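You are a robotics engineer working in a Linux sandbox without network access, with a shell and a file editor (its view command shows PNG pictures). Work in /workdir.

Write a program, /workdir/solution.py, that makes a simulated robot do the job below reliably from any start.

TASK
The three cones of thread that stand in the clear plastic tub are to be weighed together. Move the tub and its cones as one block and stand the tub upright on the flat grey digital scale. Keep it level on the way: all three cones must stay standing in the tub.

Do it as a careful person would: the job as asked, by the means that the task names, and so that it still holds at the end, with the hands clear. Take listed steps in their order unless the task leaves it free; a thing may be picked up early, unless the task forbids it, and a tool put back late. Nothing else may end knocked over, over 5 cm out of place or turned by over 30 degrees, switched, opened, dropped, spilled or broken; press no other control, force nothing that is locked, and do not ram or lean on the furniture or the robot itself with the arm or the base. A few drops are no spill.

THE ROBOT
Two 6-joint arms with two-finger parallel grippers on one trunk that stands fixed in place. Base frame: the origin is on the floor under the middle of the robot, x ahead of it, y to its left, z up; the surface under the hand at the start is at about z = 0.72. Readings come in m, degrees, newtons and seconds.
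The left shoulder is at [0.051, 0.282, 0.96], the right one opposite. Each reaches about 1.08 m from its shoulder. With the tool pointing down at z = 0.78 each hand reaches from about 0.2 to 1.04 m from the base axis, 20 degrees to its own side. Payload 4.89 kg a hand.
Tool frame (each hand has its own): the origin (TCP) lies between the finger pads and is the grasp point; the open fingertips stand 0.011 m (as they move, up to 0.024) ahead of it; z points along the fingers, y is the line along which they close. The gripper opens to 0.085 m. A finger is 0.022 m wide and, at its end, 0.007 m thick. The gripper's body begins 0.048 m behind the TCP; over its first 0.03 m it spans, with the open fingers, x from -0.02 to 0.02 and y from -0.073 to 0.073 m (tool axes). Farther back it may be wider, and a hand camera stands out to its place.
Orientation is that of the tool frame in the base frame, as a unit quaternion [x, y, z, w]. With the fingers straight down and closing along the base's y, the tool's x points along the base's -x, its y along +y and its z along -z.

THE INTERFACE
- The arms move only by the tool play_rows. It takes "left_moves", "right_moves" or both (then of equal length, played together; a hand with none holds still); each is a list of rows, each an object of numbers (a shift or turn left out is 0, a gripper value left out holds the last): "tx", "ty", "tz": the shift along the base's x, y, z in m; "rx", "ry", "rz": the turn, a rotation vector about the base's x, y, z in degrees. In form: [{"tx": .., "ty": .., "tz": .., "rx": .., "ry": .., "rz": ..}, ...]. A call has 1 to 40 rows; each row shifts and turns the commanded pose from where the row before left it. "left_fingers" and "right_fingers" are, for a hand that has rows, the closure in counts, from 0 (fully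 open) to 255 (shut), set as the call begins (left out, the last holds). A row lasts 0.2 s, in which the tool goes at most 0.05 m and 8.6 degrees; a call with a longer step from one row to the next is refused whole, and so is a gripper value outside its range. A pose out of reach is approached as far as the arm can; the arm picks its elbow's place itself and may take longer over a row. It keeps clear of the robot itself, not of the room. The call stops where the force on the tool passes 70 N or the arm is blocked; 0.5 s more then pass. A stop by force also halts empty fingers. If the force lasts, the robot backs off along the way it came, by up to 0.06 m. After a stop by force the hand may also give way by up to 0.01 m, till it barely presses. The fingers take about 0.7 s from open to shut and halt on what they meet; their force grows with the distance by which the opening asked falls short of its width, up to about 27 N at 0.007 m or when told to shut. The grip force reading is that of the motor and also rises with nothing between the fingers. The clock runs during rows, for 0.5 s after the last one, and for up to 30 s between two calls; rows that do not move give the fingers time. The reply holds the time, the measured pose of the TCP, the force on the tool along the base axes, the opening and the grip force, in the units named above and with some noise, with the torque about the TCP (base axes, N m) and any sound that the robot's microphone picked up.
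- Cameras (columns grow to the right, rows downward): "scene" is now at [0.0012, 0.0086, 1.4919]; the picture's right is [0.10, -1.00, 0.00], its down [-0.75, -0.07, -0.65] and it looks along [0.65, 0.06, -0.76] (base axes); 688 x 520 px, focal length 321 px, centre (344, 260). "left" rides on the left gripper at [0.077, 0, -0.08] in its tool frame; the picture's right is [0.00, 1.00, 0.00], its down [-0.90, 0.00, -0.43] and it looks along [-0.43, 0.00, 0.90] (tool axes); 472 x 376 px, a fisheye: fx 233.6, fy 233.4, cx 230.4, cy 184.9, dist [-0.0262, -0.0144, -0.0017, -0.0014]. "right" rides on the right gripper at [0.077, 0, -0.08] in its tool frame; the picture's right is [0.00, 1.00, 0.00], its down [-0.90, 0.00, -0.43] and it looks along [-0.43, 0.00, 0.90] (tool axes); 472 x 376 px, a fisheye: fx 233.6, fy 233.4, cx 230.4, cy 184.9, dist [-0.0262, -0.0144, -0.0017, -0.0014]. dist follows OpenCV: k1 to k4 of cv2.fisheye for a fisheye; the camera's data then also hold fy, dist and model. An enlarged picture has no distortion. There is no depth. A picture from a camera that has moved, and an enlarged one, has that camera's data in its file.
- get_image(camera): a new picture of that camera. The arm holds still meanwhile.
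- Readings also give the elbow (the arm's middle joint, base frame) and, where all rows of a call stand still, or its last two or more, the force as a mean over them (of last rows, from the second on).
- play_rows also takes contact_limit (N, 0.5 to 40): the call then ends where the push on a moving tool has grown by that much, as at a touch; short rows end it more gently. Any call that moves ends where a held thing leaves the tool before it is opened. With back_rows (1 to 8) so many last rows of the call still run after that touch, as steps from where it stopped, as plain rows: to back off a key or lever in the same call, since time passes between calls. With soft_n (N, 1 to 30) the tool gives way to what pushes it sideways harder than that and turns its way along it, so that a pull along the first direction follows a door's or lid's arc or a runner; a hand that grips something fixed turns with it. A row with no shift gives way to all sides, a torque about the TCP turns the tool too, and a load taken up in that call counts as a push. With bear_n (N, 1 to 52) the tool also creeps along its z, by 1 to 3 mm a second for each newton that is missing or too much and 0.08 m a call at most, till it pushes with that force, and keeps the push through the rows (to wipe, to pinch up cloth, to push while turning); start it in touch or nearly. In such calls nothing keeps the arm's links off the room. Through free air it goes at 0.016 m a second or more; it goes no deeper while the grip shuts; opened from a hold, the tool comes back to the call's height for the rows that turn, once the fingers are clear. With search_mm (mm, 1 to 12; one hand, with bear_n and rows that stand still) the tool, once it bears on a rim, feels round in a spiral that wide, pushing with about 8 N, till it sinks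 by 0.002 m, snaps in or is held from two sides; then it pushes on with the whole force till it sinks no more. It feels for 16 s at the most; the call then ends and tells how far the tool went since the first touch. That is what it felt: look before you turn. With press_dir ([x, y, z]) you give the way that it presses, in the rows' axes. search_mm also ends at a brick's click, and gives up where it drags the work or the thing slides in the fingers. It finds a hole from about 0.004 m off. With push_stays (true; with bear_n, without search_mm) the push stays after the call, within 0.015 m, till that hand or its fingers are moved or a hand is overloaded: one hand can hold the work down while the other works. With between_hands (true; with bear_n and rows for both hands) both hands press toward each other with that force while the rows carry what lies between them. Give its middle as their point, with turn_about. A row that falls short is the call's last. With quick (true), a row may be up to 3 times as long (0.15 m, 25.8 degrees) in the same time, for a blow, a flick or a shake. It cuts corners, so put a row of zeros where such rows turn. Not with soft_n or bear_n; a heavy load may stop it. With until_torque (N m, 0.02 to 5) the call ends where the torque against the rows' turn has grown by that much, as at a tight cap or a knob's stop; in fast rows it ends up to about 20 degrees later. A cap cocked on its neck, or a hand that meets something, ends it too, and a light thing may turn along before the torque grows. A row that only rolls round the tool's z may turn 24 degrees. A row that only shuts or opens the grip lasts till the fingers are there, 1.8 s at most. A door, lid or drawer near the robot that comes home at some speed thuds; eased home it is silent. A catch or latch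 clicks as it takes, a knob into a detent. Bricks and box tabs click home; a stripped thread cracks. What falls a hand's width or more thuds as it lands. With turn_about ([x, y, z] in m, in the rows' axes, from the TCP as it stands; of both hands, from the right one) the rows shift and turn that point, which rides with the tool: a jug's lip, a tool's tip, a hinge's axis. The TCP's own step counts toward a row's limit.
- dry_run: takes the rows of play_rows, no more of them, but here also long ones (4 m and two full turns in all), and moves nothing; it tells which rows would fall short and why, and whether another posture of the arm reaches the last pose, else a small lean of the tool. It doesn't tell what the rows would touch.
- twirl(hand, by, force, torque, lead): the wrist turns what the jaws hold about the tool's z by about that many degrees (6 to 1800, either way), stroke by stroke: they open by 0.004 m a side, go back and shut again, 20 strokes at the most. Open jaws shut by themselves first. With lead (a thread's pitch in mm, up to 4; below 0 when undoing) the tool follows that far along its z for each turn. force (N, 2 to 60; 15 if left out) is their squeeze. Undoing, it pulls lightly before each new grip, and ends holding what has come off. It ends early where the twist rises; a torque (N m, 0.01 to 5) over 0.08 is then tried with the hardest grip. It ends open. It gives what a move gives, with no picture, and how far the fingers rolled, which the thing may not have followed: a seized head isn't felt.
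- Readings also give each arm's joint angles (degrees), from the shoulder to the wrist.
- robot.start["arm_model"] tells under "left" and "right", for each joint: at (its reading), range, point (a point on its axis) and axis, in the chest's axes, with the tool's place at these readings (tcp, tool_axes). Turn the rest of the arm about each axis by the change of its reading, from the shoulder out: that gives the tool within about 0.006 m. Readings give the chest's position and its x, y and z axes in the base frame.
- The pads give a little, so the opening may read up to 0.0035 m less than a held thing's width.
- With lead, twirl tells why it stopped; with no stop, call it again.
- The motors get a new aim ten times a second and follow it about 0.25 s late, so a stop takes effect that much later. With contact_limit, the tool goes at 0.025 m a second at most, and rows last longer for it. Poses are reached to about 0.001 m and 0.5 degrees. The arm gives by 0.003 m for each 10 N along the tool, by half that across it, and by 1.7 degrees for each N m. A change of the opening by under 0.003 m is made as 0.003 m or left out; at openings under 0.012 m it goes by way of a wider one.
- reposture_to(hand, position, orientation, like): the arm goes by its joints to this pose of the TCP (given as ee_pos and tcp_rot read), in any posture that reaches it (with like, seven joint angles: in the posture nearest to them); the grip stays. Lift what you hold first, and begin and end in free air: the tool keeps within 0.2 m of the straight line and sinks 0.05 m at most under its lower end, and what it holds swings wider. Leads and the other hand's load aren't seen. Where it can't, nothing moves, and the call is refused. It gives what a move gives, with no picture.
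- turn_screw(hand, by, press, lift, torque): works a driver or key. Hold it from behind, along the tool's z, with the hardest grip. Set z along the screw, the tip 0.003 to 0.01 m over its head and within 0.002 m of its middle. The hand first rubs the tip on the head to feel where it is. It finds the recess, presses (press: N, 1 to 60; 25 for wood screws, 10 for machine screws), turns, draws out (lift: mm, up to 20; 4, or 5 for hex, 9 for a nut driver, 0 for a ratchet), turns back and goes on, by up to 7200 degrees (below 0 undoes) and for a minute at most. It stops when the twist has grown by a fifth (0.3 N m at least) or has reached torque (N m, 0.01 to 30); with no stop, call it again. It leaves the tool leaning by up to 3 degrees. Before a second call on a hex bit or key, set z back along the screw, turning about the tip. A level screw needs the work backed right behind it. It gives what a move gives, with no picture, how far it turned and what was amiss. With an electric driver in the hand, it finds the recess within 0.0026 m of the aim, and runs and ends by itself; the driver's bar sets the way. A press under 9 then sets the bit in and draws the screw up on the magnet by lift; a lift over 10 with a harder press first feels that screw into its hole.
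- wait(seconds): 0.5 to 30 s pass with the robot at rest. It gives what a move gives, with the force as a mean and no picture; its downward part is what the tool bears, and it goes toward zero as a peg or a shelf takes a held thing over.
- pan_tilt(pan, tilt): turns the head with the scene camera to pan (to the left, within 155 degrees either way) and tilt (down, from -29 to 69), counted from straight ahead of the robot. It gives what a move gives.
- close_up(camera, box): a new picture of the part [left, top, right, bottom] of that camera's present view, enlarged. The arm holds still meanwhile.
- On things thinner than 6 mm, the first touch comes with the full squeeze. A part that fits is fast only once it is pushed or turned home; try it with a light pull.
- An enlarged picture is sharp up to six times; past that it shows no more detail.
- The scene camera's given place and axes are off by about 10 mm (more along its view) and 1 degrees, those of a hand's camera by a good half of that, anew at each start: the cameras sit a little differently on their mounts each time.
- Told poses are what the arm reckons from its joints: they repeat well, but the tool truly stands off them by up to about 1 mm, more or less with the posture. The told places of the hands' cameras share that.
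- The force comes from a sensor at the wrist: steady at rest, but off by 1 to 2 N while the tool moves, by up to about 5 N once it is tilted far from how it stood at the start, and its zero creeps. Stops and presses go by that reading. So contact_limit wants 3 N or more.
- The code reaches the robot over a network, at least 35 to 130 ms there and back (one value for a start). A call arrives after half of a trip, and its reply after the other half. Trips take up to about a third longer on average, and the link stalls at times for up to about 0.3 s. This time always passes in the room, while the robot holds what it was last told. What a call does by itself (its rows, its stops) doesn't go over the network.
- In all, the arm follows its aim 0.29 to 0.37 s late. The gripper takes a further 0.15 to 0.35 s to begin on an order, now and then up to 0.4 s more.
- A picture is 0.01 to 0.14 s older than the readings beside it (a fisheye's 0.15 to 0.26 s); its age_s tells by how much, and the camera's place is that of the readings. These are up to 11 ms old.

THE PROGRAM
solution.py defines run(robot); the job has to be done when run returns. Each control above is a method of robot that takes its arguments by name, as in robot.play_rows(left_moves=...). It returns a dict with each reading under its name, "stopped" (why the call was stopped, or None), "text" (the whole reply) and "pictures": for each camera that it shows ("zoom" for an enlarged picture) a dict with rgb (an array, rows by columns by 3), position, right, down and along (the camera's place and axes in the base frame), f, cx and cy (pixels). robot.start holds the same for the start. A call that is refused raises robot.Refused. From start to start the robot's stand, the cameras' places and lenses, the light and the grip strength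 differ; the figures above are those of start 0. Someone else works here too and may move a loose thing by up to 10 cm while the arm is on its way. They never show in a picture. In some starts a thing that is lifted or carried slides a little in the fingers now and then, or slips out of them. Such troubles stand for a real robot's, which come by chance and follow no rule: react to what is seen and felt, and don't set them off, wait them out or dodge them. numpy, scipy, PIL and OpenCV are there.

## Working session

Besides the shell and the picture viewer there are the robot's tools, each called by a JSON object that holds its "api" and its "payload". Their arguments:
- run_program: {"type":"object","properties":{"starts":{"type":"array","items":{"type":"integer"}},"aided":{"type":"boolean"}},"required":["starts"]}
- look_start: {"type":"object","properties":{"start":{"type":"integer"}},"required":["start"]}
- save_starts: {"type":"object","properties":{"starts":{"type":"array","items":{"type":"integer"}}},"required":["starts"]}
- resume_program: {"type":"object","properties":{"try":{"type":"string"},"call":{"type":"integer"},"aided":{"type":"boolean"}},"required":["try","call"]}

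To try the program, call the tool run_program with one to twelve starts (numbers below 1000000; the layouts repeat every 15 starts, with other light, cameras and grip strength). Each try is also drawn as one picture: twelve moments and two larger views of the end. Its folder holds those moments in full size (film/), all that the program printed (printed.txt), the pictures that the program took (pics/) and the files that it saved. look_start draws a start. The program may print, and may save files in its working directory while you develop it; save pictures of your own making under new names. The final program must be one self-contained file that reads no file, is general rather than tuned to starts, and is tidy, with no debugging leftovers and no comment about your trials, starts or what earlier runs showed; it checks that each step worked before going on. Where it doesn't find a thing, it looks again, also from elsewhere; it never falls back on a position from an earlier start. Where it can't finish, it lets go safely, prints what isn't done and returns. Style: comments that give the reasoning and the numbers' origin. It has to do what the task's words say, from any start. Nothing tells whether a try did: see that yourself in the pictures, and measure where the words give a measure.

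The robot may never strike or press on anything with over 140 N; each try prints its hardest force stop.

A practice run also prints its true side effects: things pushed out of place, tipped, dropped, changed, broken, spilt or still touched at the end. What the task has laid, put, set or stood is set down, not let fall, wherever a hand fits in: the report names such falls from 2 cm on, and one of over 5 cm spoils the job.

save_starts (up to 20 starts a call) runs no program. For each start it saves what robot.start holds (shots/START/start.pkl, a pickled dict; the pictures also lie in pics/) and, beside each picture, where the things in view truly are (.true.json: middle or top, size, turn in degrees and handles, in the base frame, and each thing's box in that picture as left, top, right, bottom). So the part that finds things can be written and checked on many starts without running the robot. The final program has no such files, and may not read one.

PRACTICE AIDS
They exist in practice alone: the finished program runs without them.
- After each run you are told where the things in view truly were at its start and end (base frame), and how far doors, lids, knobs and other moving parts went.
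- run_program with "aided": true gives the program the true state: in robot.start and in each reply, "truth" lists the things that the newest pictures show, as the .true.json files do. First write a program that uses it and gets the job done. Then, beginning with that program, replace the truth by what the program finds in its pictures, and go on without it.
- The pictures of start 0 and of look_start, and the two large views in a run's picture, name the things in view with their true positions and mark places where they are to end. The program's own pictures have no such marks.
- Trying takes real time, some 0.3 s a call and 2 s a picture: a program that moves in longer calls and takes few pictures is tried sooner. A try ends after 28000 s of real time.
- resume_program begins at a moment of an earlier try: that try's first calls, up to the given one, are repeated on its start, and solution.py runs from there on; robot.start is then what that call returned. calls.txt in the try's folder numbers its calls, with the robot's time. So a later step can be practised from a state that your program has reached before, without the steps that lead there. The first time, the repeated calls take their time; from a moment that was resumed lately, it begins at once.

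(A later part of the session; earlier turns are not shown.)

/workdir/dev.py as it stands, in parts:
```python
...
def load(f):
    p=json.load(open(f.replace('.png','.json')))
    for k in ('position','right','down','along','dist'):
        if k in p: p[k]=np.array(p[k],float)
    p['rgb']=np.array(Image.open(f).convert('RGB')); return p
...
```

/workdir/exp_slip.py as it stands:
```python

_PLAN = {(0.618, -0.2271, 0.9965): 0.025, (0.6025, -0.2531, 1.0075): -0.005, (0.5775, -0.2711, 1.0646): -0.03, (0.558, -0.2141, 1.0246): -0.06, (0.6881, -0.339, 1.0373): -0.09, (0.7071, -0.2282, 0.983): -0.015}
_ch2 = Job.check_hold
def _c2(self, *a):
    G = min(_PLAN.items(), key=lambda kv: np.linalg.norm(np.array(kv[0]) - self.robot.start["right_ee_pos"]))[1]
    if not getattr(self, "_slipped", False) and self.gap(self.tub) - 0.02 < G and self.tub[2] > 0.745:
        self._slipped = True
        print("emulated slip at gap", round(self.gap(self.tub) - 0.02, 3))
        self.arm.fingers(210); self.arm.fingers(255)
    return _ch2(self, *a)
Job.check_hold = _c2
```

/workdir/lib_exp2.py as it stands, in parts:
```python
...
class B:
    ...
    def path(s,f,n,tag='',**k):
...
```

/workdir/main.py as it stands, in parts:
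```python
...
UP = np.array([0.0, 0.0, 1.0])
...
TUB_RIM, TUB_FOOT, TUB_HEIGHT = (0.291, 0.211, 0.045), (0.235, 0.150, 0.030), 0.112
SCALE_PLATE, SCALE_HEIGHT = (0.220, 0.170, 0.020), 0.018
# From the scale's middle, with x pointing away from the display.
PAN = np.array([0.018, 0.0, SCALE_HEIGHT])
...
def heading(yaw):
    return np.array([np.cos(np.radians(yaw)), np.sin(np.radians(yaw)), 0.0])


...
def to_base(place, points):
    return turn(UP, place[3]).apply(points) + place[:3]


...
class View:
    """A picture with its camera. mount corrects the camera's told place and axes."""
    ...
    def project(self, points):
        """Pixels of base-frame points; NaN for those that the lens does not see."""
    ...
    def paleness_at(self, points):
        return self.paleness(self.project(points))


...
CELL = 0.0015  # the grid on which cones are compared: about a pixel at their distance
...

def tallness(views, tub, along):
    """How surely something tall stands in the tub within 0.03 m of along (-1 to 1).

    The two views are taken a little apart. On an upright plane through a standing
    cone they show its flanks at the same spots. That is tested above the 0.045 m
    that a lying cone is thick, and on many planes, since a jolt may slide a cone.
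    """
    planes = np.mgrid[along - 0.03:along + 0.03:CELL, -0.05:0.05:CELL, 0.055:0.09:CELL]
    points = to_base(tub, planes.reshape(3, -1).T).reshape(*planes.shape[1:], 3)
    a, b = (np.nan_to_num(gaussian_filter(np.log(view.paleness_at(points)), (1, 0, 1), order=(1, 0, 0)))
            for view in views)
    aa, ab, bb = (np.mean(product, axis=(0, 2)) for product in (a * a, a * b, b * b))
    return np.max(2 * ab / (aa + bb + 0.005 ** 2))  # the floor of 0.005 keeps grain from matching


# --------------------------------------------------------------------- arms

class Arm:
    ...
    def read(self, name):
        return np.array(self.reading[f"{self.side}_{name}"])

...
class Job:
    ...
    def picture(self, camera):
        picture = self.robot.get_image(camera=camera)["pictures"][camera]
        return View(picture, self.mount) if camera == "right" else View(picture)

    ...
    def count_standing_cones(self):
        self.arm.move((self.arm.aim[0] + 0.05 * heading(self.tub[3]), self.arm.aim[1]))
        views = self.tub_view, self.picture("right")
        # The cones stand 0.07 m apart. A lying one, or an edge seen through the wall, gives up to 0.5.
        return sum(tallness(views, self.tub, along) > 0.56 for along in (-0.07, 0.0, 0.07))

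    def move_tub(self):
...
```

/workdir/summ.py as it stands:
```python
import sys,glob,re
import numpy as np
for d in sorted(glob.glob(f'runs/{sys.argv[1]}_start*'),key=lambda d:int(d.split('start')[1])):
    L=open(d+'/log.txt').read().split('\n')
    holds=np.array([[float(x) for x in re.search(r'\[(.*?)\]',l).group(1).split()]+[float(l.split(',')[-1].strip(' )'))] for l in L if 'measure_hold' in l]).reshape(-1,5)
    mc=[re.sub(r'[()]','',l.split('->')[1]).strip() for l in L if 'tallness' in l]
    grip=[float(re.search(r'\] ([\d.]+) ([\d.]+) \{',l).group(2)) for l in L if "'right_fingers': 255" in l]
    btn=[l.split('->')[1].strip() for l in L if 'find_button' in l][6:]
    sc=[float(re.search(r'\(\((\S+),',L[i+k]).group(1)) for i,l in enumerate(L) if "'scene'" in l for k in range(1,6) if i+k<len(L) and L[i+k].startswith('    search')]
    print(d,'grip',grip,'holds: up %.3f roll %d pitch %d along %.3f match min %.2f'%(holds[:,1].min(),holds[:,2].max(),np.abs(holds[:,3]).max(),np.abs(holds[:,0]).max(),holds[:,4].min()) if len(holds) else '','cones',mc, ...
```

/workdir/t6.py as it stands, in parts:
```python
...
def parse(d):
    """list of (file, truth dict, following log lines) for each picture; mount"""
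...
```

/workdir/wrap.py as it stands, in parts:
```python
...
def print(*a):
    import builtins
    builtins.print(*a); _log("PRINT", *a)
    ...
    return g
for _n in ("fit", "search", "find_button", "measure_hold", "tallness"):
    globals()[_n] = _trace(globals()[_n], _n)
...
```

```bash
cd /workdir; cat > t14.py <<'E'
from main import *
import pickle,glob,itertools
from PIL import Image
D=[(d,i,x) for d in sorted(glob.glob('runs/023_*')) for i,x in enumerate(pickle.load(open(d+'/tip.pkl','rb')))]
im=np.vstack([np.hstack([D[4*r+c][2][2][0.0]['rgb'][:300,40:340] for c in range(4)]) for r in range(3)]); Image.fromarray(im).save('/tmp/m.png')
def tall(views,tub,along,sig=1,z0=.055,z1=.09,w=.03,floor=.005,yw=0.05):
    planes = np.mgrid[along - w:along + w:CELL, -yw:yw:CELL, z0:z1:CELL]
    points = to_base(tub, planes.reshape(3, -1).T).reshape(*planes.shape[1:], 3)
    A=np.array([np.nan_to_num(gaussian_filter(np.log(view.paleness_at(points)), (sig, 0, sig), order=(1, 0, 0))) for view in views])
    n=len(A)
    common=np.mean(A.mean(0)**2,axis=(0,2)); total=np.mean(A**2,axis=(0,1,3))
    return np.max((n*common-total)/(n-1)/(total+floor**2/2))
if __name__=='__main__':
  V=[((0,.05),{}),((0,.025,.05),{}),((-.04,0,.05),{}),((-.04,0,.025,.05,.08),{}),((0,.05,.08),dict(sig=1.5)),((0,.025),dict(sig=1.5))]
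  for d,i,(tub,m,pics,truth) in D:
    print(d[9:].ljust(8),i,' | '.join(' '.join('%.2f'%tall([View(pics[o],m) for o in offs],tub,a,**k) for a in (-.07,0,.07)) for offs,k in V))
E
python3 t14.py
```

```text
start2   0 0.70 0.78 0.56 | 0.82 0.86 0.73 | 0.58 0.69 0.34 | 0.63 0.72 0.46 | 0.75 0.83 0.62 | 0.92 0.91 0.86
start2   1 0.61 0.54 0.57 | 0.72 0.67 0.65 | 0.47 0.20 0.35 | 0.56 0.35 0.44 | 0.70 0.56 0.59 | 0.88 0.81 0.83
start2   2 0.70 0.31 0.47 | 0.81 0.52 0.43 | 0.61 0.27 0.18 | 0.64 0.34 0.26 | 0.78 0.44 0.48 | 0.92 0.65 0.70
start35  0 0.60 0.65 0.68 | 0.75 0.78 0.81 | 0.59 0.67 0.48 | 0.62 0.71 0.57 | 0.74 0.77 0.73 | 0.94 0.89 0.90
start35  1 0.79 0.50 0.74 | 0.87 0.71 0.85 | 0.65 0.21 0.48 | 0.66 0.32 0.55 | 0.83 0.53 0.77 | 0.96 0.85 0.95
start35  2 0.85 0.49 0.73 | 0.91 0.71 0.85 | 0.72 0.31 0.53 | 0.74 0.34 0.59 | 0.87 0.44 0.75 | 0.96 0.83 0.94
start4   0 0.62 0.64 0.71 | 0.75 0.78 0.80 | 0.53 0.59 0.49 | 0.54 0.64 0.54 | 0.70 0.72 0.70 | 0.92 0.90 0.90
start4   1 0.64 0.31 0.70 | 0.79 0.57 0.80 | 0.44 0.12 0.40 | 0.51 0.19 0.49 | 0.70 0.37 0.66 | 0.91 0.76 0.92
start4   2 0.66 0.52 0.75 | 0.77 0.69 0.82 | 0.54 0.05 0.46 | 0.44 0.19 0.54 | 0.71 0.49 0.76 | 0.91 0.90 0.94
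start9   0 0.67 0.42 0.63 | 0.81 0.63 0.79 | 0.58 0.49 0.39 | 0.62 0.51 0.45 | 0.72 0.61 0.68 | 0.93 0.83 0.92
start9   1 0.76 0.28 0.73 | 0.84 0.54 0.83 | 0.58 0.35 0.61 | 0.59 0.31 0.64 | 0.76 0.41 0.76 | 0.92 0.79 0.92
start9   2 0.75 0.34 0.70 | 0.85 0.54 0.81 | 0.54 0.02 0.56 | 0.57 0.03 0.65 | 0.74 0.37 0.79 | 0.95 0.68 0.92
```

View /tmp/m.png

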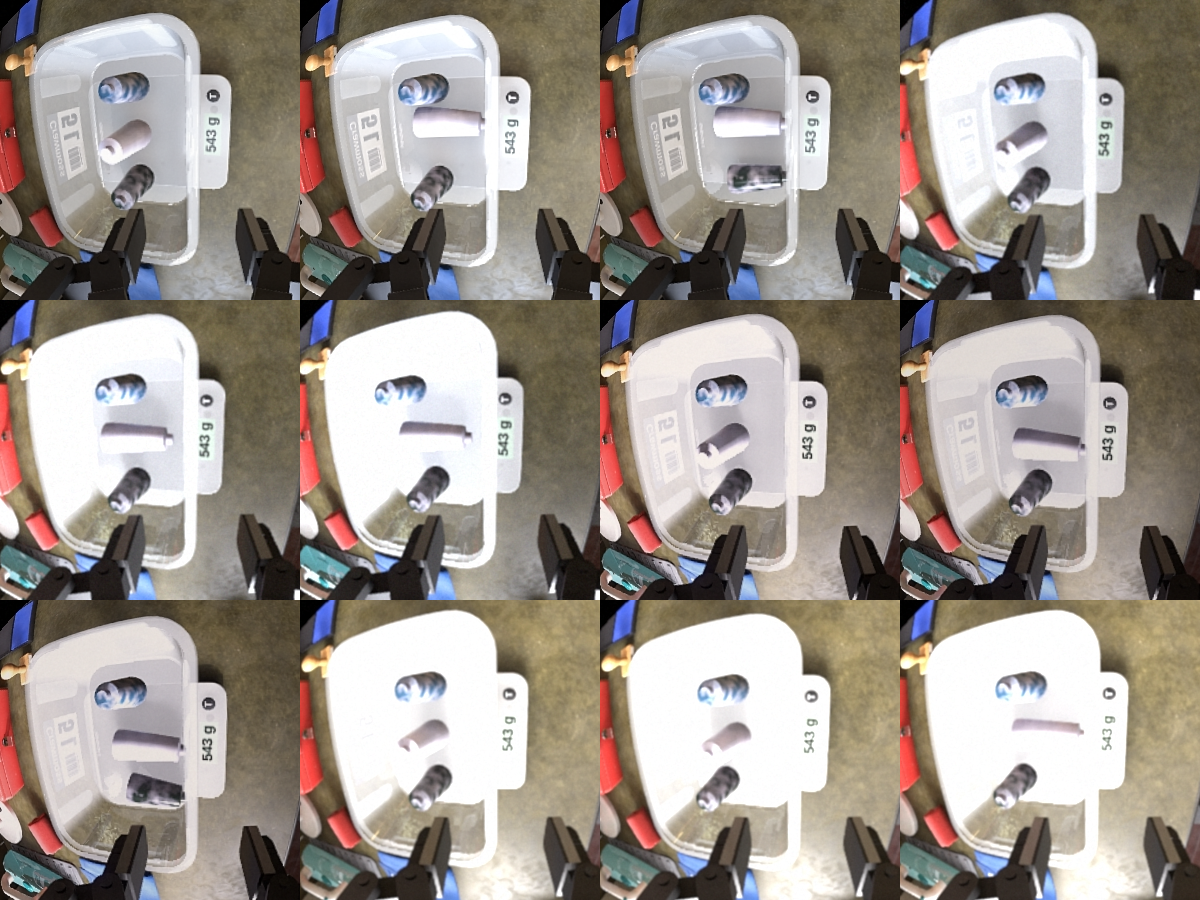

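```bash
cd /workdir; python3 - <<'E'
import json,glob
seen=set()
for f in glob.glob('shots/*/pics/*scene*.true.json')+glob.glob('shots/*/*.true.json'):
    J=json.load(open(f)); J=J if isinstance(J,list) else J.get('things',J)
    for t in J:
        if 'cone' in t['name']:
            k=json.dumps(t.get('size'))
            if k not in seen: seen.add(k); print(t)
E
cat > t15.py <<'E'
from main import *
import pickle,glob,itertools,time
D=[(d[5:]+'/%d'%i,[View(x[2][o],x[1]) for o in (0,0.05)],x[0]) for d in sorted(glob.glob('runs/023_*')) for i,x in enumerate(pickle.load(open(d+'/tip.pkl','rb')))]
D1=D
exec(open('t12.py').read().split('def tall')[0].replace('02[0-9]','02[0-2]'))
D=D1+[(f[5:].replace('/pics','')[:-10],v,t) for f,v,t in D]
TR={'023_start2/1':'SLS','023_start2/2':'SLL','023_start35/1':'SLS','023_start35/2':'SLS','023_start4/1':'SLS','023_start4/2':'SLL','023_start9/2':'SLS','020_start0/131':'S-S','020_start0/146':'--S','020_start35/132':'LSS','020_start9/122':'SS-','020_start9/136':'S--'}
pickle.dump([(n,v,t,TR.get(n,'SSS')) for n,v,t in D],open('/tmp/cones.pkl','wb'))
from PIL import Image
ims=[]
for n,views,tub in (D[0],D[9]):
  for v in views:
    x,z=np.meshgrid(np.arange(-.11,.11,.0004),np.arange(.12,-.03,-.0004))
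    px=v.project(to_base(tub,np.dstack([x,0*x,z]).reshape(-1,3)).reshape(*x.shape,3)).astype(np.float32)-.5
    im=cv2.remap(v.picture['rgb'],px[...,0],px[...,1],cv2.INTER_CUBIC)
    im[::25,::5]=(255,0,0); im[::5,::25]=(255,0,0); ims.append(im)
Image.fromarray(np.vstack([np.hstack(ims[:2]),np.hstack(ims[2:])])).save('/tmp/m.png')
E
python3 t15.py
```

```text
{'name': 'cone of thread', 'centre': [0.827, -0.233, 0.766], 'size': [0.044, 0.044, 0.085], 'yaw': -45.0, 'tilt': 0, 'foot_top_z': [0.724, 0.809], 'box': [412, 221, 425, 242]}
{'name': 'cone of thread', 'centre': [0.877, -0.184, 0.772], 'size': [0.044, 0.044, 0.097], 'yaw': -45.0, 'tilt': 0, 'foot_top_z': [0.724, 0.821], 'box': [399, 211, 411, 234]}
```

View /tmp/m.png

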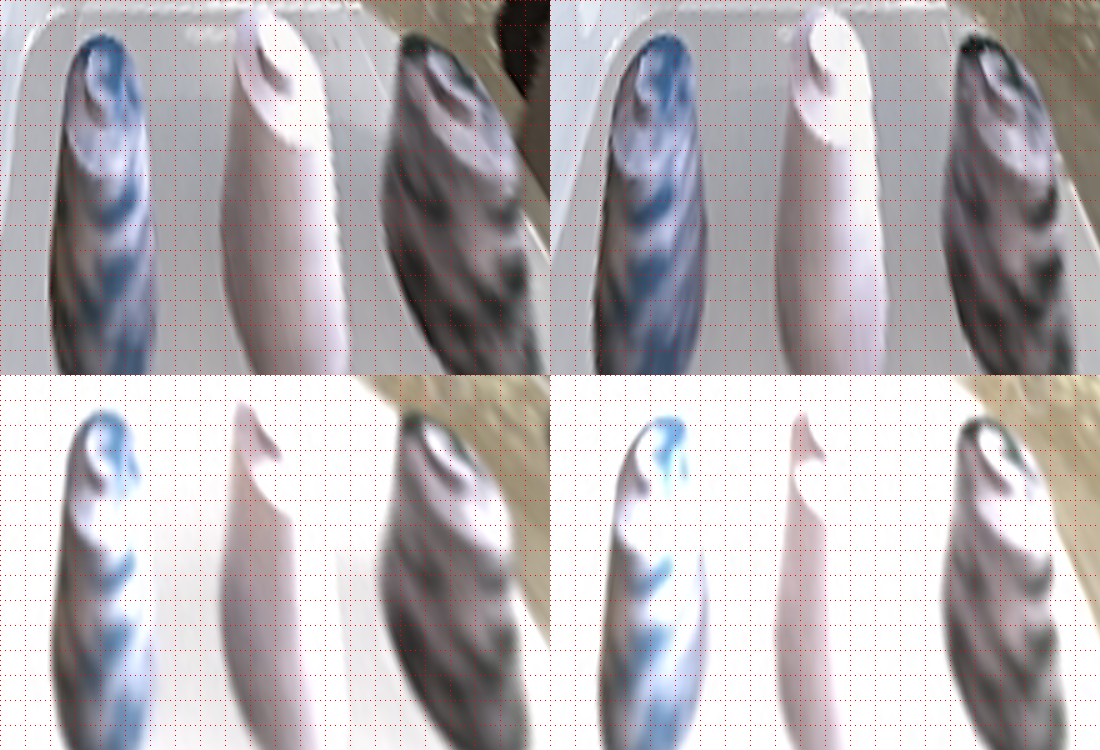

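```bash
cd /workdir; cat > t16.py <<'E'
from main import *
import pickle,glob,sys
D=pickle.load(open('/tmp/cones.pkl','rb'))
X={d[5:]+'/%d'%i:x for d in sorted(glob.glob('runs/023_*')) for i,x in enumerate(pickle.load(open(d+'/tip.pkl','rb')))}
def up(views,tub,along,band=0.0015,c=0.05,z1=0.07,w=0.03,agg=np.min,signed=False):
    feet = np.mgrid[along-w:along+w:0.001, -0.04:0.04:0.002, 0:1].reshape(3,-1).T
    z=np.linspace(0.005,z1,9)[:,None]
    axis=to_base(tub,feet)[:,None]+z*UP
    radius=0.0225-0.11*z
    S=[]
    for v in views:
        side=np.cross(v.eye-axis,UP); side/=np.linalg.norm(side,axis=-1,keepdims=True)
        side=np.array([side,-side])
        i,o=(np.log(v.paleness_at(axis+(radius+b)*side)) for b in (-band,band))
        s=np.nan_to_num(np.tanh((o-i)/c)).mean(-1)
        S.append(s if signed else np.abs(s))
    return agg(S,axis=0).max()
def up2(views,tub,along,band=0.001,c=0.03,z1=0.07,w=0.03,far=0.003):
    feet = np.mgrid[along-w:along+w:0.001, -0.04:0.04:0.002, 0:1].reshape(3,-1).T
    z=np.linspace(0.005,z1,9)[:,None]
    axis=to_base(tub,feet)[:,None]+z*UP
    radius=0.0225-0.11*z
    S=[]
    for v in views:
        side=np.cross(v.eye-axis,UP); side/=np.linalg.norm(side,axis=-1,keepdims=True)
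        side=np.array([side,-side])
        i,o,oo=(np.log(v.paleness_at(axis+(radius+b)*side)) for b in (-band,band,band+far))
        s=np.nan_to_num((o-i)/(np.abs(o-i)+np.abs(oo-o)+c)).mean(-1)
        S.append(s)
    return np.min(S,axis=0).max()
V=[((0,.05),up,dict(signed=True)),((0,.05),up2,{}),((-.04,0,.05),up,dict(signed=True)),((-.04,0,.05),up2,{}),((0,.08),up2,{}),((-.04,.08),up2,{})]
if __name__=='__main__':
  R=[]
  for n,views,tub,tr in D:
    row=[]
    for offs,f,k in V:
        vs=[View(X[n][2][o],X[n][1]) for o in offs] if n in X else views if offs==(0,.05) else None
        row.append([f(vs,tub,a,**k) if vs else np.nan for a in (-.07,0,.07)])
    R.append((tr,row))
    print(n.ljust(16),tr,' | '.join(' '.join('%.2f'%x for x in r) for r in row))
  for j in range(len(V)):
    print(j,'min S %.2f'%np.nanmin([r[j][i] for t,r in R for i in range(3) if t[i]=='S']),'max other %.2f'%np.nanmax([r[j][i] for t,r in R for i in range(3) if t[i]!='S']))
E
python3 t16.py
```

```text
023_start2/0     SSS 1.00 1.00 1.00 | 0.88 0.76 0.81 | 1.00 1.00 1.00 | 0.73 0.64 0.78 | 0.86 0.73 0.80 | 0.86 0.72 0.78
023_start2/1     SLS 1.00 0.66 1.00 | 0.84 0.36 0.77 | 1.00 0.50 1.00 | 0.64 0.26 0.71 | 0.84 0.29 0.79 | 0.86 0.32 0.79
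023_start2/2     SLL 1.00 0.52 0.96 | 0.87 0.29 0.46 | 1.00 0.40 0.81 | 0.85 0.24 0.43 | 0.83 0.27 0.45 | 0.83 0.29 0.51
023_start35/0    SSS 1.00 1.00 1.00 | 0.82 0.71 0.76 | 1.00 1.00 1.00 | 0.82 0.69 0.74 | 0.81 0.72 0.76 | 0.80 0.69 0.74
023_start35/1    SLS 1.00 0.99 1.00 | 0.84 0.47 0.79 | 1.00 0.84 1.00 | 0.77 0.38 0.75 | 0.83 0.46 0.77 | 0.81 0.38 0.75
023_start35/2    SLS 1.00 0.99 1.00 | 0.84 0.47 0.81 | 1.00 0.90 1.00 | 0.80 0.42 0.80 | 0.85 0.45 0.81 | 0.86 0.41 0.79
023_start4/0     SSS 1.00 1.00 1.00 | 0.85 0.75 0.82 | 1.00 1.00 1.00 | 0.85 0.71 0.81 | 0.85 0.75 0.82 | 0.83 0.66 0.80
023_start4/1     SLS 1.00 0.92 1.00 | 0.89 0.44 0.85 | 1.00 0.81 1.00 | 0.88 0.36 0.81 | 0.85 0.42 0.85 | 0.83 0.36 0.85
023_start4/2     SLL 1.00 0.93 0.92 | 0.86 0.43 0.46 | 0.98 0.76 0.88 | 0.60 0.35 0.43 | 0.83 0.42 0.46 | 0.82 0.35 0.48
023_start9/0     SSS 1.00 1.00 1.00 | 0.88 0.71 0.81 | 1.00 1.00 1.00 | 0.82 0.71 0.79 | 0.85 0.70 0.80 | 0.85 0.73 0.78
023_start9/1     SSS 1.00 1.00 1.00 | 0.88 0.68 0.80 | 1.00 1.00 0.92 | 0.81 0.68 0.60 | 0.83 0.66 0.80 | 0.83 0.66 0.60
023_start9/2     SLS 1.00 0.77 1.00 | 0.84 0.34 0.83 | 1.00 0.66 1.00 | 0.79 0.30 0.70 | 0.84 0.33 0.76 | 0.85 0.32 0.76
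020_start0/113   SSS 1.00 1.00 1.00 | 0.89 0.77 0.75 | nan nan nan | nan nan nan | nan nan nan | nan nan nan
020_start0/131   S-S 1.00 0.30 1.00 | 0.85 0.16 0.76 | nan nan nan | nan nan nan | nan nan nan | nan nan nan
020_start0/146   --S 0.47 0.16 1.00 | 0.24 0.14 0.76 | nan nan nan | nan nan nan | nan nan nan | nan nan nan
020_start1/107   SSS 1.00 1.00 1.00 | 0.85 0.66 0.71 | nan nan nan | nan nan nan | nan nan nan | nan nan nan
020_start1/121   SSS 1.00 1.00 1.00 | 0.85 0.67 0.71 | nan nan nan | nan nan nan | nan nan nan | nan nan nan
020_start1/134   SSS 1.00 1.00 1.00 | 0.85 0.68 0.72 | nan nan nan | nan nan nan | nan nan nan | nan nan nan
020_start35/103  SSS 1.00 1.00 1.00 | 0.85 0.67 0.80 | nan nan nan | nan nan nan | nan nan nan | nan nan nan
020_start35/118  SSS 1.00 1.00 1.00 | 0.84 0.72 0.78 | nan nan nan | nan nan nan | nan nan nan | nan nan nan
020_start35/132  LSS 0.93 1.00 1.00 | 0.46 0.58 0.78 | nan nan nan | nan nan nan | nan nan nan | nan nan nan
020_start9/103   SSS 1.00 1.00 1.00 | 0.82 0.70 0.71 | nan nan nan | nan nan nan | nan nan nan | nan nan nan
020_start9/122   SS- 1.00 1.00 0.43 | 0.87 0.76 0.19 | nan nan nan | nan nan nan | nan nan nan | nan nan nan
020_start9/136   S-- 1.00 0.07 0.39 | 0.87 0.08 0.15 | nan nan nan | nan nan nan | nan nan nan | nan nan nan
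021_start1/153   SSS 1.00 1.00 1.00 | 0.84 0.65 0.72 | nan nan nan | nan nan nan | nan nan nan | nan nan nan
021_start4/167   SSS 1.00 1.00 1.00 | 0.89 0.68 0.80 | nan nan nan | nan nan nan | nan nan nan | nan nan nan
021_start5/128   SSS 1.00 1.00 1.00 | 0.85 0.73 0.79 | nan nan nan | nan nan nan | nan nan nan | nan nan nan
022_start0/128   SSS 1.00 1.00 1.00 | 0.89 0.78 0.74 | nan nan nan | nan nan nan | nan nan nan | nan nan nan
022_start2/133   SSS 1.00 1.00 1.00 | 0.88 0.73 0.83 | nan nan nan | nan nan nan | nan nan nan | nan nan nan
0 min S 1.00 max other 0.99
1 min S 0.58 max other 0.47
2 min S 0.92 max other 0.90
3 min S 0.60 max other 0.43
4 min S 0.66 max other 0.46
5 min S 0.60 max other 0.51
```

```bash
cd /workdir; cat > t17.py <<'E'
from t16 import *
for offs in ((0,.05),(0,.08)):
 for k in [{},dict(c=0.015),dict(c=0.06),dict(z1=0.075),dict(band=0.0007),dict(band=0.0015),dict(far=0.005),dict(far=0.002)]:
    P,N=[],[]
    for n,views,tub,tr in D:
        vs=[View(X[n][2][o],X[n][1]) for o in offs] if n in X else views if offs==(0,.05) else None
        if vs:
            for a,t in zip((-.07,0,.07),tr): (P if t=='S' else N).append(up2(vs,tub,a,**k))
    print(offs,k,np.sort(P)[:4].round(2),np.sort(N)[::-1][:4].round(2))
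E
python3 t17.py
```

```text
(0, 0.05) {} [0.58 0.65 0.66 0.67] [0.47 0.47 0.46 0.46]
(0, 0.05) {'c': 0.015} [0.64 0.71 0.72 0.74] [0.53 0.52 0.52 0.5 ]
(0, 0.05) {'c': 0.06} [0.48 0.56 0.57 0.57] [0.42 0.41 0.41 0.41]
(0, 0.05) {'z1': 0.075} [0.59 0.64 0.64 0.65] [0.49 0.47 0.46 0.45]
(0, 0.05) {'band': 0.0007} [0.47 0.54 0.55 0.55] [0.38 0.38 0.38 0.37]
(0, 0.05) {'band': 0.0015} [0.71 0.77 0.78 0.79] [0.6  0.6  0.59 0.58]
(0, 0.05) {'far': 0.005} [0.59 0.64 0.64 0.66] [0.46 0.45 0.45 0.44]
(0, 0.05) {'far': 0.002} [0.59 0.67 0.67 0.67] [0.52 0.51 0.5  0.5 ]
(0, 0.08) {} [0.66 0.7  0.72 0.73] [0.46 0.46 0.45 0.45]
(0, 0.08) {'c': 0.015} [0.74 0.77 0.78 0.78] [0.5  0.5  0.48 0.48]
(0, 0.08) {'c': 0.06} [0.55 0.6  0.63 0.65] [0.41 0.41 0.41 0.39]
(0, 0.08) {'z1': 0.075} [0.66 0.66 0.67 0.69] [0.46 0.45 0.43 0.43]
(0, 0.08) {'band': 0.0007} [0.55 0.58 0.61 0.62] [0.39 0.38 0.37 0.35]
(0, 0.08) {'band': 0.0015} [0.74 0.77 0.82 0.82] [0.6  0.57 0.56 0.54]
(0, 0.08) {'far': 0.005} [0.66 0.69 0.72 0.72] [0.44 0.44 0.41 0.4 ]
(0, 0.08) {'far': 0.002} [0.66 0.7  0.72 0.72] [0.51 0.5  0.49 0.49]
```

```bash
cd /workdir; python3 - <<'E'
s=open('main.py').read()
a=s.index('def tallness('); b=s.index('# --------------------------------------------------------------------- arms')
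s=s[:a]+'''def upright_flank(views, tub, along):
    """How clearly a standing cone shows within 0.03 m of that spot along the tub (up to 1).

    Its shaded flank is a straight edge, dark inside and even outside; the lit
    one may be lost in the glare. A lying cone can mimic it in one view, but not
    in two taken apart. Many spots are tried, since a jolt may slide a cone.
    """
    feet = np.mgrid[along - 0.03:along + 0.03:0.001, -0.04:0.04:0.002, 0:1].reshape(3, -1).T
    heights = np.linspace(0.005, 0.07, 9)[:, None]  # the thread of the shorter cones
    axes = to_base(tub, feet)[:, None] + heights * UP
    radii = CONE_RADIUS - CONE_TAPER * heights
    scores = []
    for view in views:
        side = np.cross(view.eye - axes, UP)
        sides = np.array([side, -side]) / np.linalg.norm(side, axis=-1, keepdims=True)
        inside, outside, beyond = (np.log(view.paleness_at(axes + (radii + offset) * sides))
                                   for offset in (-0.001, 0.001, 0.005))
        step = outside - inside  # the floor of 0.02 below is about the picture's grain
        scores.append(np.nan_to_num(step / (np.abs(step) + np.abs(beyond - outside) + 0.02)).mean(axis=-1))
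    return np.min(scores, axis=0).max()


'''+s[b:]
def rep(a,b):
    global s
    assert s.count(a)==1,a
    s=s.replace(a,b)
rep('''SCALE_PLATE, SCALE_HEIGHT = (0.220, 0.170, 0.020), 0.018
''','''CONE_SPOTS, CONE_RADIUS, CONE_TAPER = (-0.07, 0.0, 0.07), 0.0225, 0.11  # a row along the tub
SCALE_PLATE, SCALE_HEIGHT = (0.220, 0.170, 0.020), 0.018
''')
rep('''self.arm.aim[0] + 0.05 * heading(self.tub[3])''','''self.arm.aim[0] + 0.08 * heading(self.tub[3])''')
rep('''        # The cones stand 0.07 m apart. A lying one, or an edge seen through the wall, gives up to 0.5.
        return sum(tallness(views, self.tub, along) > 0.56 for along in (-0.07, 0.0, 0.07))
''','''        # A standing cone gives 0.7 or more; a chance edge, which fits over half its length, 0.5.
        return sum(upright_flank(views, self.tub, along) > 0.58 for along in CONE_SPOTS)
''')
open('main.py','w').write(s)
E
sed -i 's/"tallness"/"upright_flank"/' wrap.py; sed -i "s/'tallness'/'upright_flank'/" summ.py
python3 - <<'E'
import sys; sys.path.insert(0,'/workdir')
from t16 import *
P,N=[],[]
for n,views,tub,tr in D:
    if n in X:
        vs=[View(X[n][2][o],X[n][1]) for o in (0,.08)]
        for a,t in zip((-.07,0,.07),tr): (P if t=='S' else N).append(upright_flank(vs,tub,a))
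print(np.sort(P).round(2),np.sort(N).round(2))
E
cat main.py wrap.py exp_slip.py > solution.py
```

```text
[0.72 0.73 0.74 0.76 0.78 0.79 0.81 0.81 0.81 0.83 0.83 0.83 0.84 0.84
 0.85 0.85 0.85 0.86 0.86 0.86 0.86 0.86 0.86 0.87 0.87 0.88 0.88] [0.28 0.31 0.36 0.42 0.44 0.44 0.45 0.47 0.47]
```

{"api": "run_program", "payload": {"starts": [7,1,9,6], "aided": true}}

```text
start 7: the program ran to its end; ended at 190 s after 142 calls; force stops 0; side effects: none; picture: runs/024_start7/film.png
truly, at the start (base frame, m): closet tub middle [0.948, -0.113, 0.776], turned 45.0 degrees; parcel scale pan top [0.727, 0.19, 0.738], turned -45.0 degrees; cone of thread middle [0.898, -0.163, 0.766], turned -45.0 degrees; parcel scale middle [0.714, 0.177, 0.729], turned -45.0 degrees; rolled socks middle [0.771, 0.53, 0.75], turned -25.0 degrees; cone of thread middle [0.948, -0.113, 0.772], turned -45.0 degrees; folded baby t-shirt middle [0.541, 0.527, 0.729], turned -44.0 degrees; parcel scale tare button middle [0.692, 0.077, 0.739], slid to -0.0 (shut 0.0, open 0.002); cash box key middle [0.962, 0.399, 0.752], turned to 90.0 degrees (shut 0.0, open 90.0); cone of thread middle [0.997, -0.064, 0.766], turned -45.0 degrees; cash box lid middle [1.024, 0.458, 0.796], turned to -0.0 degrees (shut 0.0, open 105.0); rubber stamp middle [1.011, 0.247, 0.759], turned -40.0 degrees; battery desk lamp middle [0.856, 0.63, 0.948], turned -45.0 degrees
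truly, at the end (base frame, m): closet tub middle [0.73, 0.191, 0.794], turned 134.0 degrees; parcel scale pan top [0.727, 0.189, 0.738], turned -45.0 degrees; folded baby t-shirt middle [0.541, 0.527, 0.729], turned -44.0 degrees; cone of thread middle [0.686, 0.24, 0.784], turned 45.0 degrees; cone of thread middle [0.734, 0.191, 0.79], turned 42.0 degrees
truly, parts that move: parcel scale tare button slides from 0 (shut) to 2 (open) mm: -0 at the start, -0 to -0 on the way, -0 at the end; cash box key turns from 0 (shut) to 90 (open) degrees: 90 at the start, 90 to 90 on the way, 90 at the end; cash box lid turns from 0 (shut) to 105 (open) degrees: -0 at the start, -0 to -0 on the way, -0 at the end; ink pad lid turns from 0 (shut) to 180 (open) degrees: 180 at the start, 180 to 180 on the way, 180 at the end
The tub has slid in the fingers; setting it down for a fresh grip.
emulated slip at gap -0.027
The tub has slid in the fingers; setting it down for a fresh grip.
Done: the tub stands on the scale with its three cones upright.

start 1: the program ran to its end; ended at 163 s after 130 calls; force stops 0; side effects: none; picture: runs/024_start1/film.png
truly, at the start (base frame, m): closet tub middle [0.948, -0.113, 0.776], turned 45.0 degrees; parcel scale pan top [0.727, 0.19, 0.738], turned -45.0 degrees; parcel scale middle [0.714, 0.177, 0.729], turned -45.0 degrees; folded baby t-shirt middle [0.541, 0.527, 0.729], turned -44.0 degrees; rolled socks middle [0.771, 0.53, 0.75], turned -25.0 degrees; parcel scale tare button middle [0.692, 0.077, 0.739], slid to -0.0 (shut 0.0, open 0.002); cone of thread middle [0.898, -0.163, 0.766], turned -45.0 degrees; cash box key middle [0.962, 0.399, 0.752], turned to 90.0 degrees (shut 0.0, open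 90.0); cone of thread middle [0.948, -0.113, 0.772], turned -45.0 degrees
truly, at the end (base frame, m): closet tub middle [0.727, 0.191, 0.794], turned 136.0 degrees; parcel scale pan top [0.727, 0.189, 0.738], turned -45.0 degrees; folded baby t-shirt middle [0.541, 0.527, 0.729], turned -44.0 degrees; cone of thread middle [0.679, 0.242, 0.784], turned 45.0 degrees; cone of thread middle [0.729, 0.191, 0.79], turned 45.0 degrees
truly, parts that move: parcel scale tare button slides from 0 (shut) to 2 (open) mm: -0 at the start, -0 to -0 on the way, -0 at the end; cash box key turns from 0 (shut) to 90 (open) degrees: 90 at the start, 90 to 90 on the way, 90 at the end; cash box lid turns from 0 (shut) to 105 (open) degrees: -0 at the start, -0 to -0 on the way, -0 at the end; ink pad lid turns from 0 (shut) to 180 (open) degrees: 180 at the start, 180 to 180 on the way, 180 at the end
emulated slip at gap -0.011
The tub has slid in the fingers; setting it down for a fresh grip.
Trying again: the tub seems to have been moved.
Done: the tub stands on the scale with its three cones upright.

start 9: the program ran to its end; ended at 148 s after 112 calls; force stops 0; side effects: none; picture: runs/024_start9/film.png
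truly, at the start (base frame, m): closet tub middle [0.877, -0.184, 0.776], turned 45.0 degrees; parcel scale pan top [0.656, 0.119, 0.738], turned -45.0 degrees; parcel scale middle [0.643, 0.106, 0.729], turned -45.0 degrees; parcel scale tare button middle [0.622, 0.006, 0.739], slid to -0.0 (shut 0.0, open 0.002); cone of thread middle [0.827, -0.233, 0.766], turned -45.0 degrees; cone of thread middle [0.877, -0.184, 0.772], turned -45.0 degrees; folded baby t-shirt middle [0.47, 0.456, 0.729], turned -44.0 degrees; rolled socks middle [0.7, 0.46, 0.75], turned -25.0 degrees; cone of thread middle [0.926, -0.134, 0.766], turned -45.0 degrees
truly, at the end (base frame, m): closet tub middle [0.661, 0.12, 0.794], turned 135.0 degrees; parcel scale pan top [0.656, 0.119, 0.738], turned -45.0 degrees; folded baby t-shirt middle [0.47, 0.456, 0.729], turned -44.0 degrees; cone of thread middle [0.613, 0.168, 0.784], turned 44.0 degrees; rolled socks middle [0.7, 0.46, 0.75], turned -25.0 degrees; cone of thread middle [0.663, 0.118, 0.79], turned 45.0 degrees
truly, parts that move: parcel scale tare button slides from 0 (shut) to 2 (open) mm: -0 at the start, -0 to -0 on the way, -0 at the end; cash box key turns from 0 (shut) to 90 (open) degrees: 90 at the start, 90 to 90 on the way, 90 at the end; cash box lid turns from 0 (shut) to 105 (open) degrees: -0 at the start, -0 to -0 on the way, -0 at the end; ink pad lid turns from 0 (shut) to 180 (open) degrees: 180 at the start, 180 to 180 on the way, 180 at the end
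emulated slip at gap -0.104
The tub has slid in the fingers; setting it down for a fresh grip.
Done: the tub stands on the scale with its three cones upright.

start 6: the program ran to its end; ended at 162 s after 123 calls; force stops 0; side effects: none; picture: runs/024_start6/film.png
truly, at the start (base frame, m): closet tub middle [0.877, -0.184, 0.776], turned 45.0 degrees; parcel scale pan top [0.656, 0.119, 0.738], turned -45.0 degrees; parcel scale middle [0.643, 0.106, 0.729], turned -45.0 degrees; parcel scale tare button middle [0.622, 0.006, 0.739], slid to -0.0 (shut 0.0, open 0.002); cone of thread middle [0.827, -0.233, 0.766], turned -45.0 degrees; cone of thread middle [0.877, -0.184, 0.772], turned -45.0 degrees; folded baby t-shirt middle [0.47, 0.456, 0.729], turned -44.0 degrees; rolled socks middle [0.7, 0.46, 0.75], turned -25.0 degrees
truly, at the end (base frame, m): closet tub middle [0.659, 0.121, 0.794], turned 135.0 degrees; parcel scale pan top [0.656, 0.119, 0.738], turned -45.0 degrees; folded baby t-shirt middle [0.47, 0.456, 0.729], turned -44.0 degrees; cone of thread middle [0.613, 0.171, 0.784], turned 43.0 degrees; rolled socks middle [0.7, 0.46, 0.75], turned -25.0 degrees; cone of thread middle [0.661, 0.122, 0.79], turned 46.0 degrees
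truly, parts that move: parcel scale tare button slides from 0 (shut) to 2 (open) mm: -0 at the start, -0 to -0 on the way, -0 at the end; cash box key turns from 0 (shut) to 90 (open) degrees: 90 at the start, 90 to 90 on the way, 90 at the end; cash box lid turns from 0 (shut) to 105 (open) degrees: -0 at the start, -0 to -0 on the way, -0 at the end; ink pad lid turns from 0 (shut) to 180 (open) degrees: 180 at the start, 180 to 180 on the way, 180 at the end
emulated slip at gap -0.062
The tub has slid in the fingers; setting it down for a fresh grip.
Done: the tub stands on the scale with its three cones upright.
```

```bash
cd /workdir; python3 summ.py 024; python3 -m pyflakes main.py 2>&1 | head; awk 'length>110' main.py | wc -l; awk '{ if (length>m) m=length } END {print m}' main.py; wc -l main.py; grep -n -i -E "trial|start [0-9]|earlier|debug|truth|open\(" main.py; python3 - <<'E'
import ast,re
s=open('/workdir/main.py').read(); t=ast.parse(s)
names=set()
for n in ast.walk(t):
    if isinstance(n,(ast.FunctionDef,ast.ClassDef)): names.add(n.name)
    if isinstance(n,(ast.Import,ast.ImportFrom)): names|={a.asname or a.name for a in n.names}
for n in t.body:
    if isinstance(n,ast.Assign): names|={x.id for x in ast.walk(n.targets[0]) if isinstance(x,ast.Name)}
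print('used once:',[n for n in names if len(re.findall(r'\b'+n+r'\b',s))<2])
E
cp main.py solution.py
```

```text
runs/024_start1 grip [32.6, 31.5, 32.5] holds: up -0.022 roll 3 pitch 4 along 0.004 match min 0.43 cones ['0.818', '0.716', '0.743'] btn ['[0.6934 0.0772 0.741 ]', '[0.6934 0.0772 0.741 ]', '[0.6927 0.0764 0.741 ]'] head 0.99 1.00 0.87 1.00 1.00 1.00 1.00 1.00 1.00 1.00 1.00 1.00 1.00 1.00
runs/024_start6 grip [18.2, 17.1, 18.5] holds: up -0.027 roll 13 pitch 6 along 0.012 match min 0.49 cones ['0.870', '0.736', '0.792'] btn ['[0.6232 0.0049 0.741 ]', '[0.6225 0.0056 0.741 ]'] head 0.98 1.00 0.84 0.99 0.99 0.99 0.99 0.99 0.99 0.99 0.99 0.99 0.99 0.99
runs/024_start7 grip [20.3, 20.3, 19.6, 21.2] holds: up -0.027 roll 13 pitch 6 along 0.004 match min 0.46 cones ['0.856', '0.798', '0.815'] btn ['[0.6927 0.0768 0.741 ]', '[0.692  0.0761 0.741 ]'] head 0.99 0.97 0.83 0.95 0.95 0.95 0.96 0.95 0.95 0.96 0.95 0.96 0.95 0.95
runs/024_start9 grip [40.6, 40.3, 40.8] holds: up -0.019 roll 1 pitch 6 along 0.012 match min 0.43 cones ['0.900', '0.731', '0.795'] btn ['[0.6226 0.0044 0.741 ]', '[0.6219 0.0051 0.741 ]'] head 0.99 1.00 0.88 1.00 1.00 1.00 1.00 1.00 1.00 1.00 1.00 1.00 1.00
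python3.13: No module named pyflakes
0
110
706 main.py
used once: []
```

{"api": "run_program", "payload": {"starts": [101,102,103,104,105,106]}}

```text
start 101: the program ran to its end; ended at 125 s after 96 calls; force stops 0; side effects: none; picture: runs/025_start101/film.png
truly, at the start (base frame, m): closet tub middle [0.912, -0.148, 0.776], turned 45.0 degrees; parcel scale pan top [0.692, 0.154, 0.738], turned -45.0 degrees; parcel scale middle [0.679, 0.141, 0.729], turned -45.0 degrees; folded baby t-shirt middle [0.506, 0.491, 0.729], turned -44.0 degrees; rolled socks middle [0.735, 0.495, 0.75], turned -25.0 degrees; parcel scale tare button middle [0.657, 0.042, 0.739], slid to -0.0 (shut 0.0, open 0.002); cash box key middle [0.926, 0.364, 0.752], turned to 90.0 degrees (shut 0.0, open 90.0)
truly, at the end (base frame, m): closet tub middle [0.693, 0.159, 0.794], turned 135.0 degrees; parcel scale pan top [0.692, 0.154, 0.738], turned -45.0 degrees; folded baby t-shirt middle [0.506, 0.491, 0.729], turned -44.0 degrees; cone of thread middle [0.643, 0.209, 0.784], turned 45.0 degrees; cone of thread middle [0.693, 0.159, 0.79], turned 45.0 degrees
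truly, parts that move: parcel scale tare button slides from 0 (shut) to 2 (open) mm: -0 at the start, -0 to -0 on the way, -0 at the end; cash box key turns from 0 (shut) to 90 (open) degrees: 90 at the start, 90 to 90 on the way, 90 at the end; cash box lid turns from 0 (shut) to 105 (open) degrees: -0 at the start, -0 to -0 on the way, -0 at the end; ink pad lid turns from 0 (shut) to 180 (open) degrees: 180 at the start, 180 to 180 on the way, 180 at the end
Done: the tub stands on the scale with its three cones upright.

start 102: the program ran to its end; ended at 133 s after 102 calls; force stops 0; side effects: none; picture: runs/025_start102/film.png
truly, at the start (base frame, m): closet tub middle [0.912, -0.148, 0.776], turned 45.0 degrees; parcel scale pan top [0.692, 0.154, 0.738], turned -45.0 degrees; parcel scale middle [0.679, 0.141, 0.729], turned -45.0 degrees; parcel scale tare button middle [0.657, 0.042, 0.739], slid to -0.0 (shut 0.0, open 0.002); cone of thread middle [0.863, -0.198, 0.766], turned -45.0 degrees; cone of thread middle [0.912, -0.148, 0.772], turned -45.0 degrees; cone of thread middle [0.962, -0.099, 0.766], turned -45.0 degrees; folded baby t-shirt middle [0.506, 0.491, 0.729], turned -44.0 degrees; rolled socks middle [0.735, 0.495, 0.75], turned -25.0 degrees
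truly, at the end (base frame, m): closet tub middle [0.695, 0.151, 0.794], turned 135.0 degrees; parcel scale pan top [0.692, 0.154, 0.738], turned -45.0 degrees; folded baby t-shirt middle [0.506, 0.491, 0.729], turned -44.0 degrees; cone of thread middle [0.646, 0.2, 0.784], turned 45.0 degrees; cone of thread middle [0.695, 0.151, 0.79], turned 45.0 degrees
truly, parts that move: parcel scale tare button slides from 0 (shut) to 2 (open) mm: -0 at the start, -0 to -0 on the way, -0 at the end; cash box key turns from 0 (shut) to 90 (open) degrees: 90 at the start, 90 to 90 on the way, 90 at the end; cash box lid turns from 0 (shut) to 105 (open) degrees: -0 at the start, -0 to -0 on the way, -0 at the end; ink pad lid turns from 0 (shut) to 180 (open) degrees: 180 at the start, 180 to 180 on the way, 180 at the end
Done: the tub stands on the scale with its three cones upright.

start 103: the program ran to its end; ended at 124 s after 96 calls; force stops 0; side effects: none; picture: runs/025_start103/film.png
truly, at the start (base frame, m): closet tub middle [0.912, -0.148, 0.776], turned 45.0 degrees; parcel scale pan top [0.692, 0.154, 0.738], turned -45.0 degrees; rolled socks middle [0.735, 0.495, 0.75], turned -25.0 degrees; cash box key middle [0.926, 0.364, 0.752], turned to 90.0 degrees (shut 0.0, open 90.0); parcel scale middle [0.679, 0.141, 0.729], turned -45.0 degrees; battery desk lamp middle [0.821, 0.594, 0.948], turned -45.0 degrees; folded baby t-shirt middle [0.506, 0.491, 0.729], turned -44.0 degrees; cash box lid middle [0.988, 0.422, 0.796], turned to -0.0 degrees (shut 0.0, open 105.0); parcel scale tare button middle [0.657, 0.042, 0.739], slid to -0.0 (shut 0.0, open 0.002); iron heat dial middle [0.7, 0.714, 0.81], turned to 0.0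 degrees (shut 0.0, open 270.0); cash box middle [0.99, 0.424, 0.746], turned -45.0 degrees; rubber stamp middle [0.976, 0.212, 0.759], turned -40.0 degrees; cone of thread middle [0.863, -0.198, 0.766], turned -45.0 degrees; iron middle [0.69, 0.704, 0.807], turned 45.0 degrees
truly, at the end (base frame, m): closet tub middle [0.695, 0.156, 0.794], turned 135.0 degrees; parcel scale pan top [0.692, 0.154, 0.738], turned -45.0 degrees; folded baby t-shirt middle [0.506, 0.491, 0.729], turned -44.0 degrees; cone of thread middle [0.646, 0.206, 0.784], turned 45.0 degrees; cone of thread middle [0.695, 0.156, 0.79], turned 45.0 degrees
truly, parts that move: cash box key turns from 0 (shut) to 90 (open) degrees: 90 at the start, 90 to 90 on the way, 90 at the end; cash box lid turns from 0 (shut) to 105 (open) degrees: -0 at the start, -0 to -0 on the way, -0 at the end; parcel scale tare button slides from 0 (shut) to 2 (open) mm: -0 at the start, -0 to -0 on the way, -0 at the end; iron heat dial turns from 0 (shut) to 270 (open) degrees: 0 at the start, 0 to 0 on the way, 0 at the end; ink pad lid turns from 0 (shut) to 180 (open) degrees: 180 at the start, 180 to 180 on the way, 180 at the end
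Done: the tub stands on the scale with its three cones upright.

start 104: the program ran to its end; ended at 191 s after 139 calls; force stops 0; side effects: none; picture: runs/025_start104/film.png
truly, at the start (base frame, m): closet tub middle [0.912, -0.148, 0.776], turned 45.0 degrees; parcel scale pan top [0.692, 0.154, 0.738], turned -45.0 degrees; cone of thread middle [0.863, -0.198, 0.766], turned -45.0 degrees; parcel scale middle [0.679, 0.141, 0.729], turned -45.0 degrees; cone of thread middle [0.912, -0.148, 0.772], turned -45.0 degrees; parcel scale tare button middle [0.657, 0.042, 0.739], slid to -0.0 (shut 0.0, open 0.002); cone of thread middle [0.962, -0.099, 0.766], turned -45.0 degrees; folded baby t-shirt middle [0.506, 0.491, 0.729], turned -44.0 degrees; rolled socks middle [0.735, 0.495, 0.75], turned -25.0 degrees
truly, at the end (base frame, m): closet tub middle [0.691, 0.154, 0.794], turned 136.0 degrees; parcel scale pan top [0.692, 0.154, 0.738], turned -45.0 degrees; folded baby t-shirt middle [0.506, 0.491, 0.729], turned -44.0 degrees; cone of thread middle [0.664, 0.21, 0.784], turned 39.0 degrees; cone of thread middle [0.706, 0.159, 0.79], turned 45.0 degrees
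truly, parts that move: parcel scale tare button slides from 0 (shut) to 2 (open) mm: -0 at the start, -0 to -0 on the way, -0 at the end; cash box key turns from 0 (shut) to 90 (open) degrees: 90 at the start, 90 to 90 on the way, 90 at the end; cash box lid turns from 0 (shut) to 105 (open) degrees: -0 at the start, -0 to -0 on the way, -0 at the end; ink pad lid turns from 0 (shut) to 180 (open) degrees: 180 at the start, 180 to 180 on the way, 180 at the end
The tub has slid in the fingers; setting it down for a fresh grip.
The tub has slid in the fingers; setting it down for a fresh grip.
Done: the tub stands on the scale with its three cones upright.

start 105: the program ran to its end; ended at 131 s after 98 calls; force stops 0; side effects: none; picture: runs/025_start105/film.png
truly, at the start (base frame, m): closet tub middle [0.877, -0.184, 0.776], turned 45.0 degrees; parcel scale pan top [0.656, 0.119, 0.738], turned -45.0 degrees; parcel scale middle [0.643, 0.106, 0.729], turned -45.0 degrees; parcel scale tare button middle [0.622, 0.006, 0.739], slid to -0.0 (shut 0.0, open 0.002); folded baby t-shirt middle [0.47, 0.456, 0.729], turned -44.0 degrees; cone of thread middle [0.827, -0.233, 0.766], turned -45.0 degrees; rolled socks middle [0.7, 0.46, 0.75], turned -25.0 degrees; cone of thread middle [0.877, -0.184, 0.772], turned -45.0 degrees; cone of thread middle [0.926, -0.134, 0.766], turned -45.0 degrees
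truly, at the end (base frame, m): closet tub middle [0.657, 0.119, 0.794], turned 135.0 degrees; parcel scale pan top [0.656, 0.119, 0.738], turned -45.0 degrees; folded baby t-shirt middle [0.47, 0.456, 0.729], turned -44.0 degrees; cone of thread middle [0.608, 0.169, 0.784], turned 44.0 degrees; rolled socks middle [0.7, 0.46, 0.75], turned -25.0 degrees; cone of thread middle [0.657, 0.119, 0.79], turned 44.0 degrees
truly, parts that move: parcel scale tare button slides from 0 (shut) to 2 (open) mm: -0 at the start, -0 to -0 on the way, -0 at the end; cash box key turns from 0 (shut) to 90 (open) degrees: 90 at the start, 90 to 90 on the way, 90 at the end; cash box lid turns from 0 (shut) to 105 (open) degrees: -0 at the start, -0 to -0 on the way, -0 at the end; ink pad lid turns from 0 (shut) to 180 (open) degrees: 180 at the start, 180 to 180 on the way, 180 at the end
Done: the tub stands on the scale with its three cones upright.

start 106: the program ran to its end; ended at 120 s after 93 calls; force stops 0; side effects: none; picture: runs/025_start106/film.png
truly, at the start (base frame, m): closet tub middle [0.948, -0.113, 0.776], turned 45.0 degrees; parcel scale pan top [0.727, 0.19, 0.738], turned -45.0 degrees; parcel scale middle [0.714, 0.177, 0.729], turned -45.0 degrees; parcel scale tare button middle [0.692, 0.077, 0.739], slid to -0.0 (shut 0.0, open 0.002); cone of thread middle [0.898, -0.163, 0.766], turned -45.0 degrees; folded baby t-shirt middle [0.541, 0.527, 0.729], turned -44.0 degrees; rolled socks middle [0.771, 0.53, 0.75], turned -25.0 degrees; cone of thread middle [0.948, -0.113, 0.772], turned -45.0 degrees
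truly, at the end (base frame, m): closet tub middle [0.727, 0.191, 0.794], turned 135.0 degrees; parcel scale pan top [0.727, 0.19, 0.738], turned -45.0 degrees; folded baby t-shirt middle [0.541, 0.527, 0.729], turned -44.0 degrees; cone of thread middle [0.677, 0.24, 0.784], turned 45.0 degrees; cone of thread middle [0.727, 0.191, 0.79], turned 45.0 degrees
truly, parts that move: parcel scale tare button slides from 0 (shut) to 2 (open) mm: -0 at the start, -0 to -0 on the way, -0 at the end; cash box key turns from 0 (shut) to 90 (open) degrees: 90 at the start, 90 to 90 on the way, 90 at the end; cash box lid turns from 0 (shut) to 105 (open) degrees: -0 at the start, -0 to -0 on the way, -0 at the end; ink pad lid turns from 0 (shut) to 180 (open) degrees: 180 at the start, 180 to 180 on the way, 180 at the end
Done: the tub stands on the scale with its three cones upright.
```

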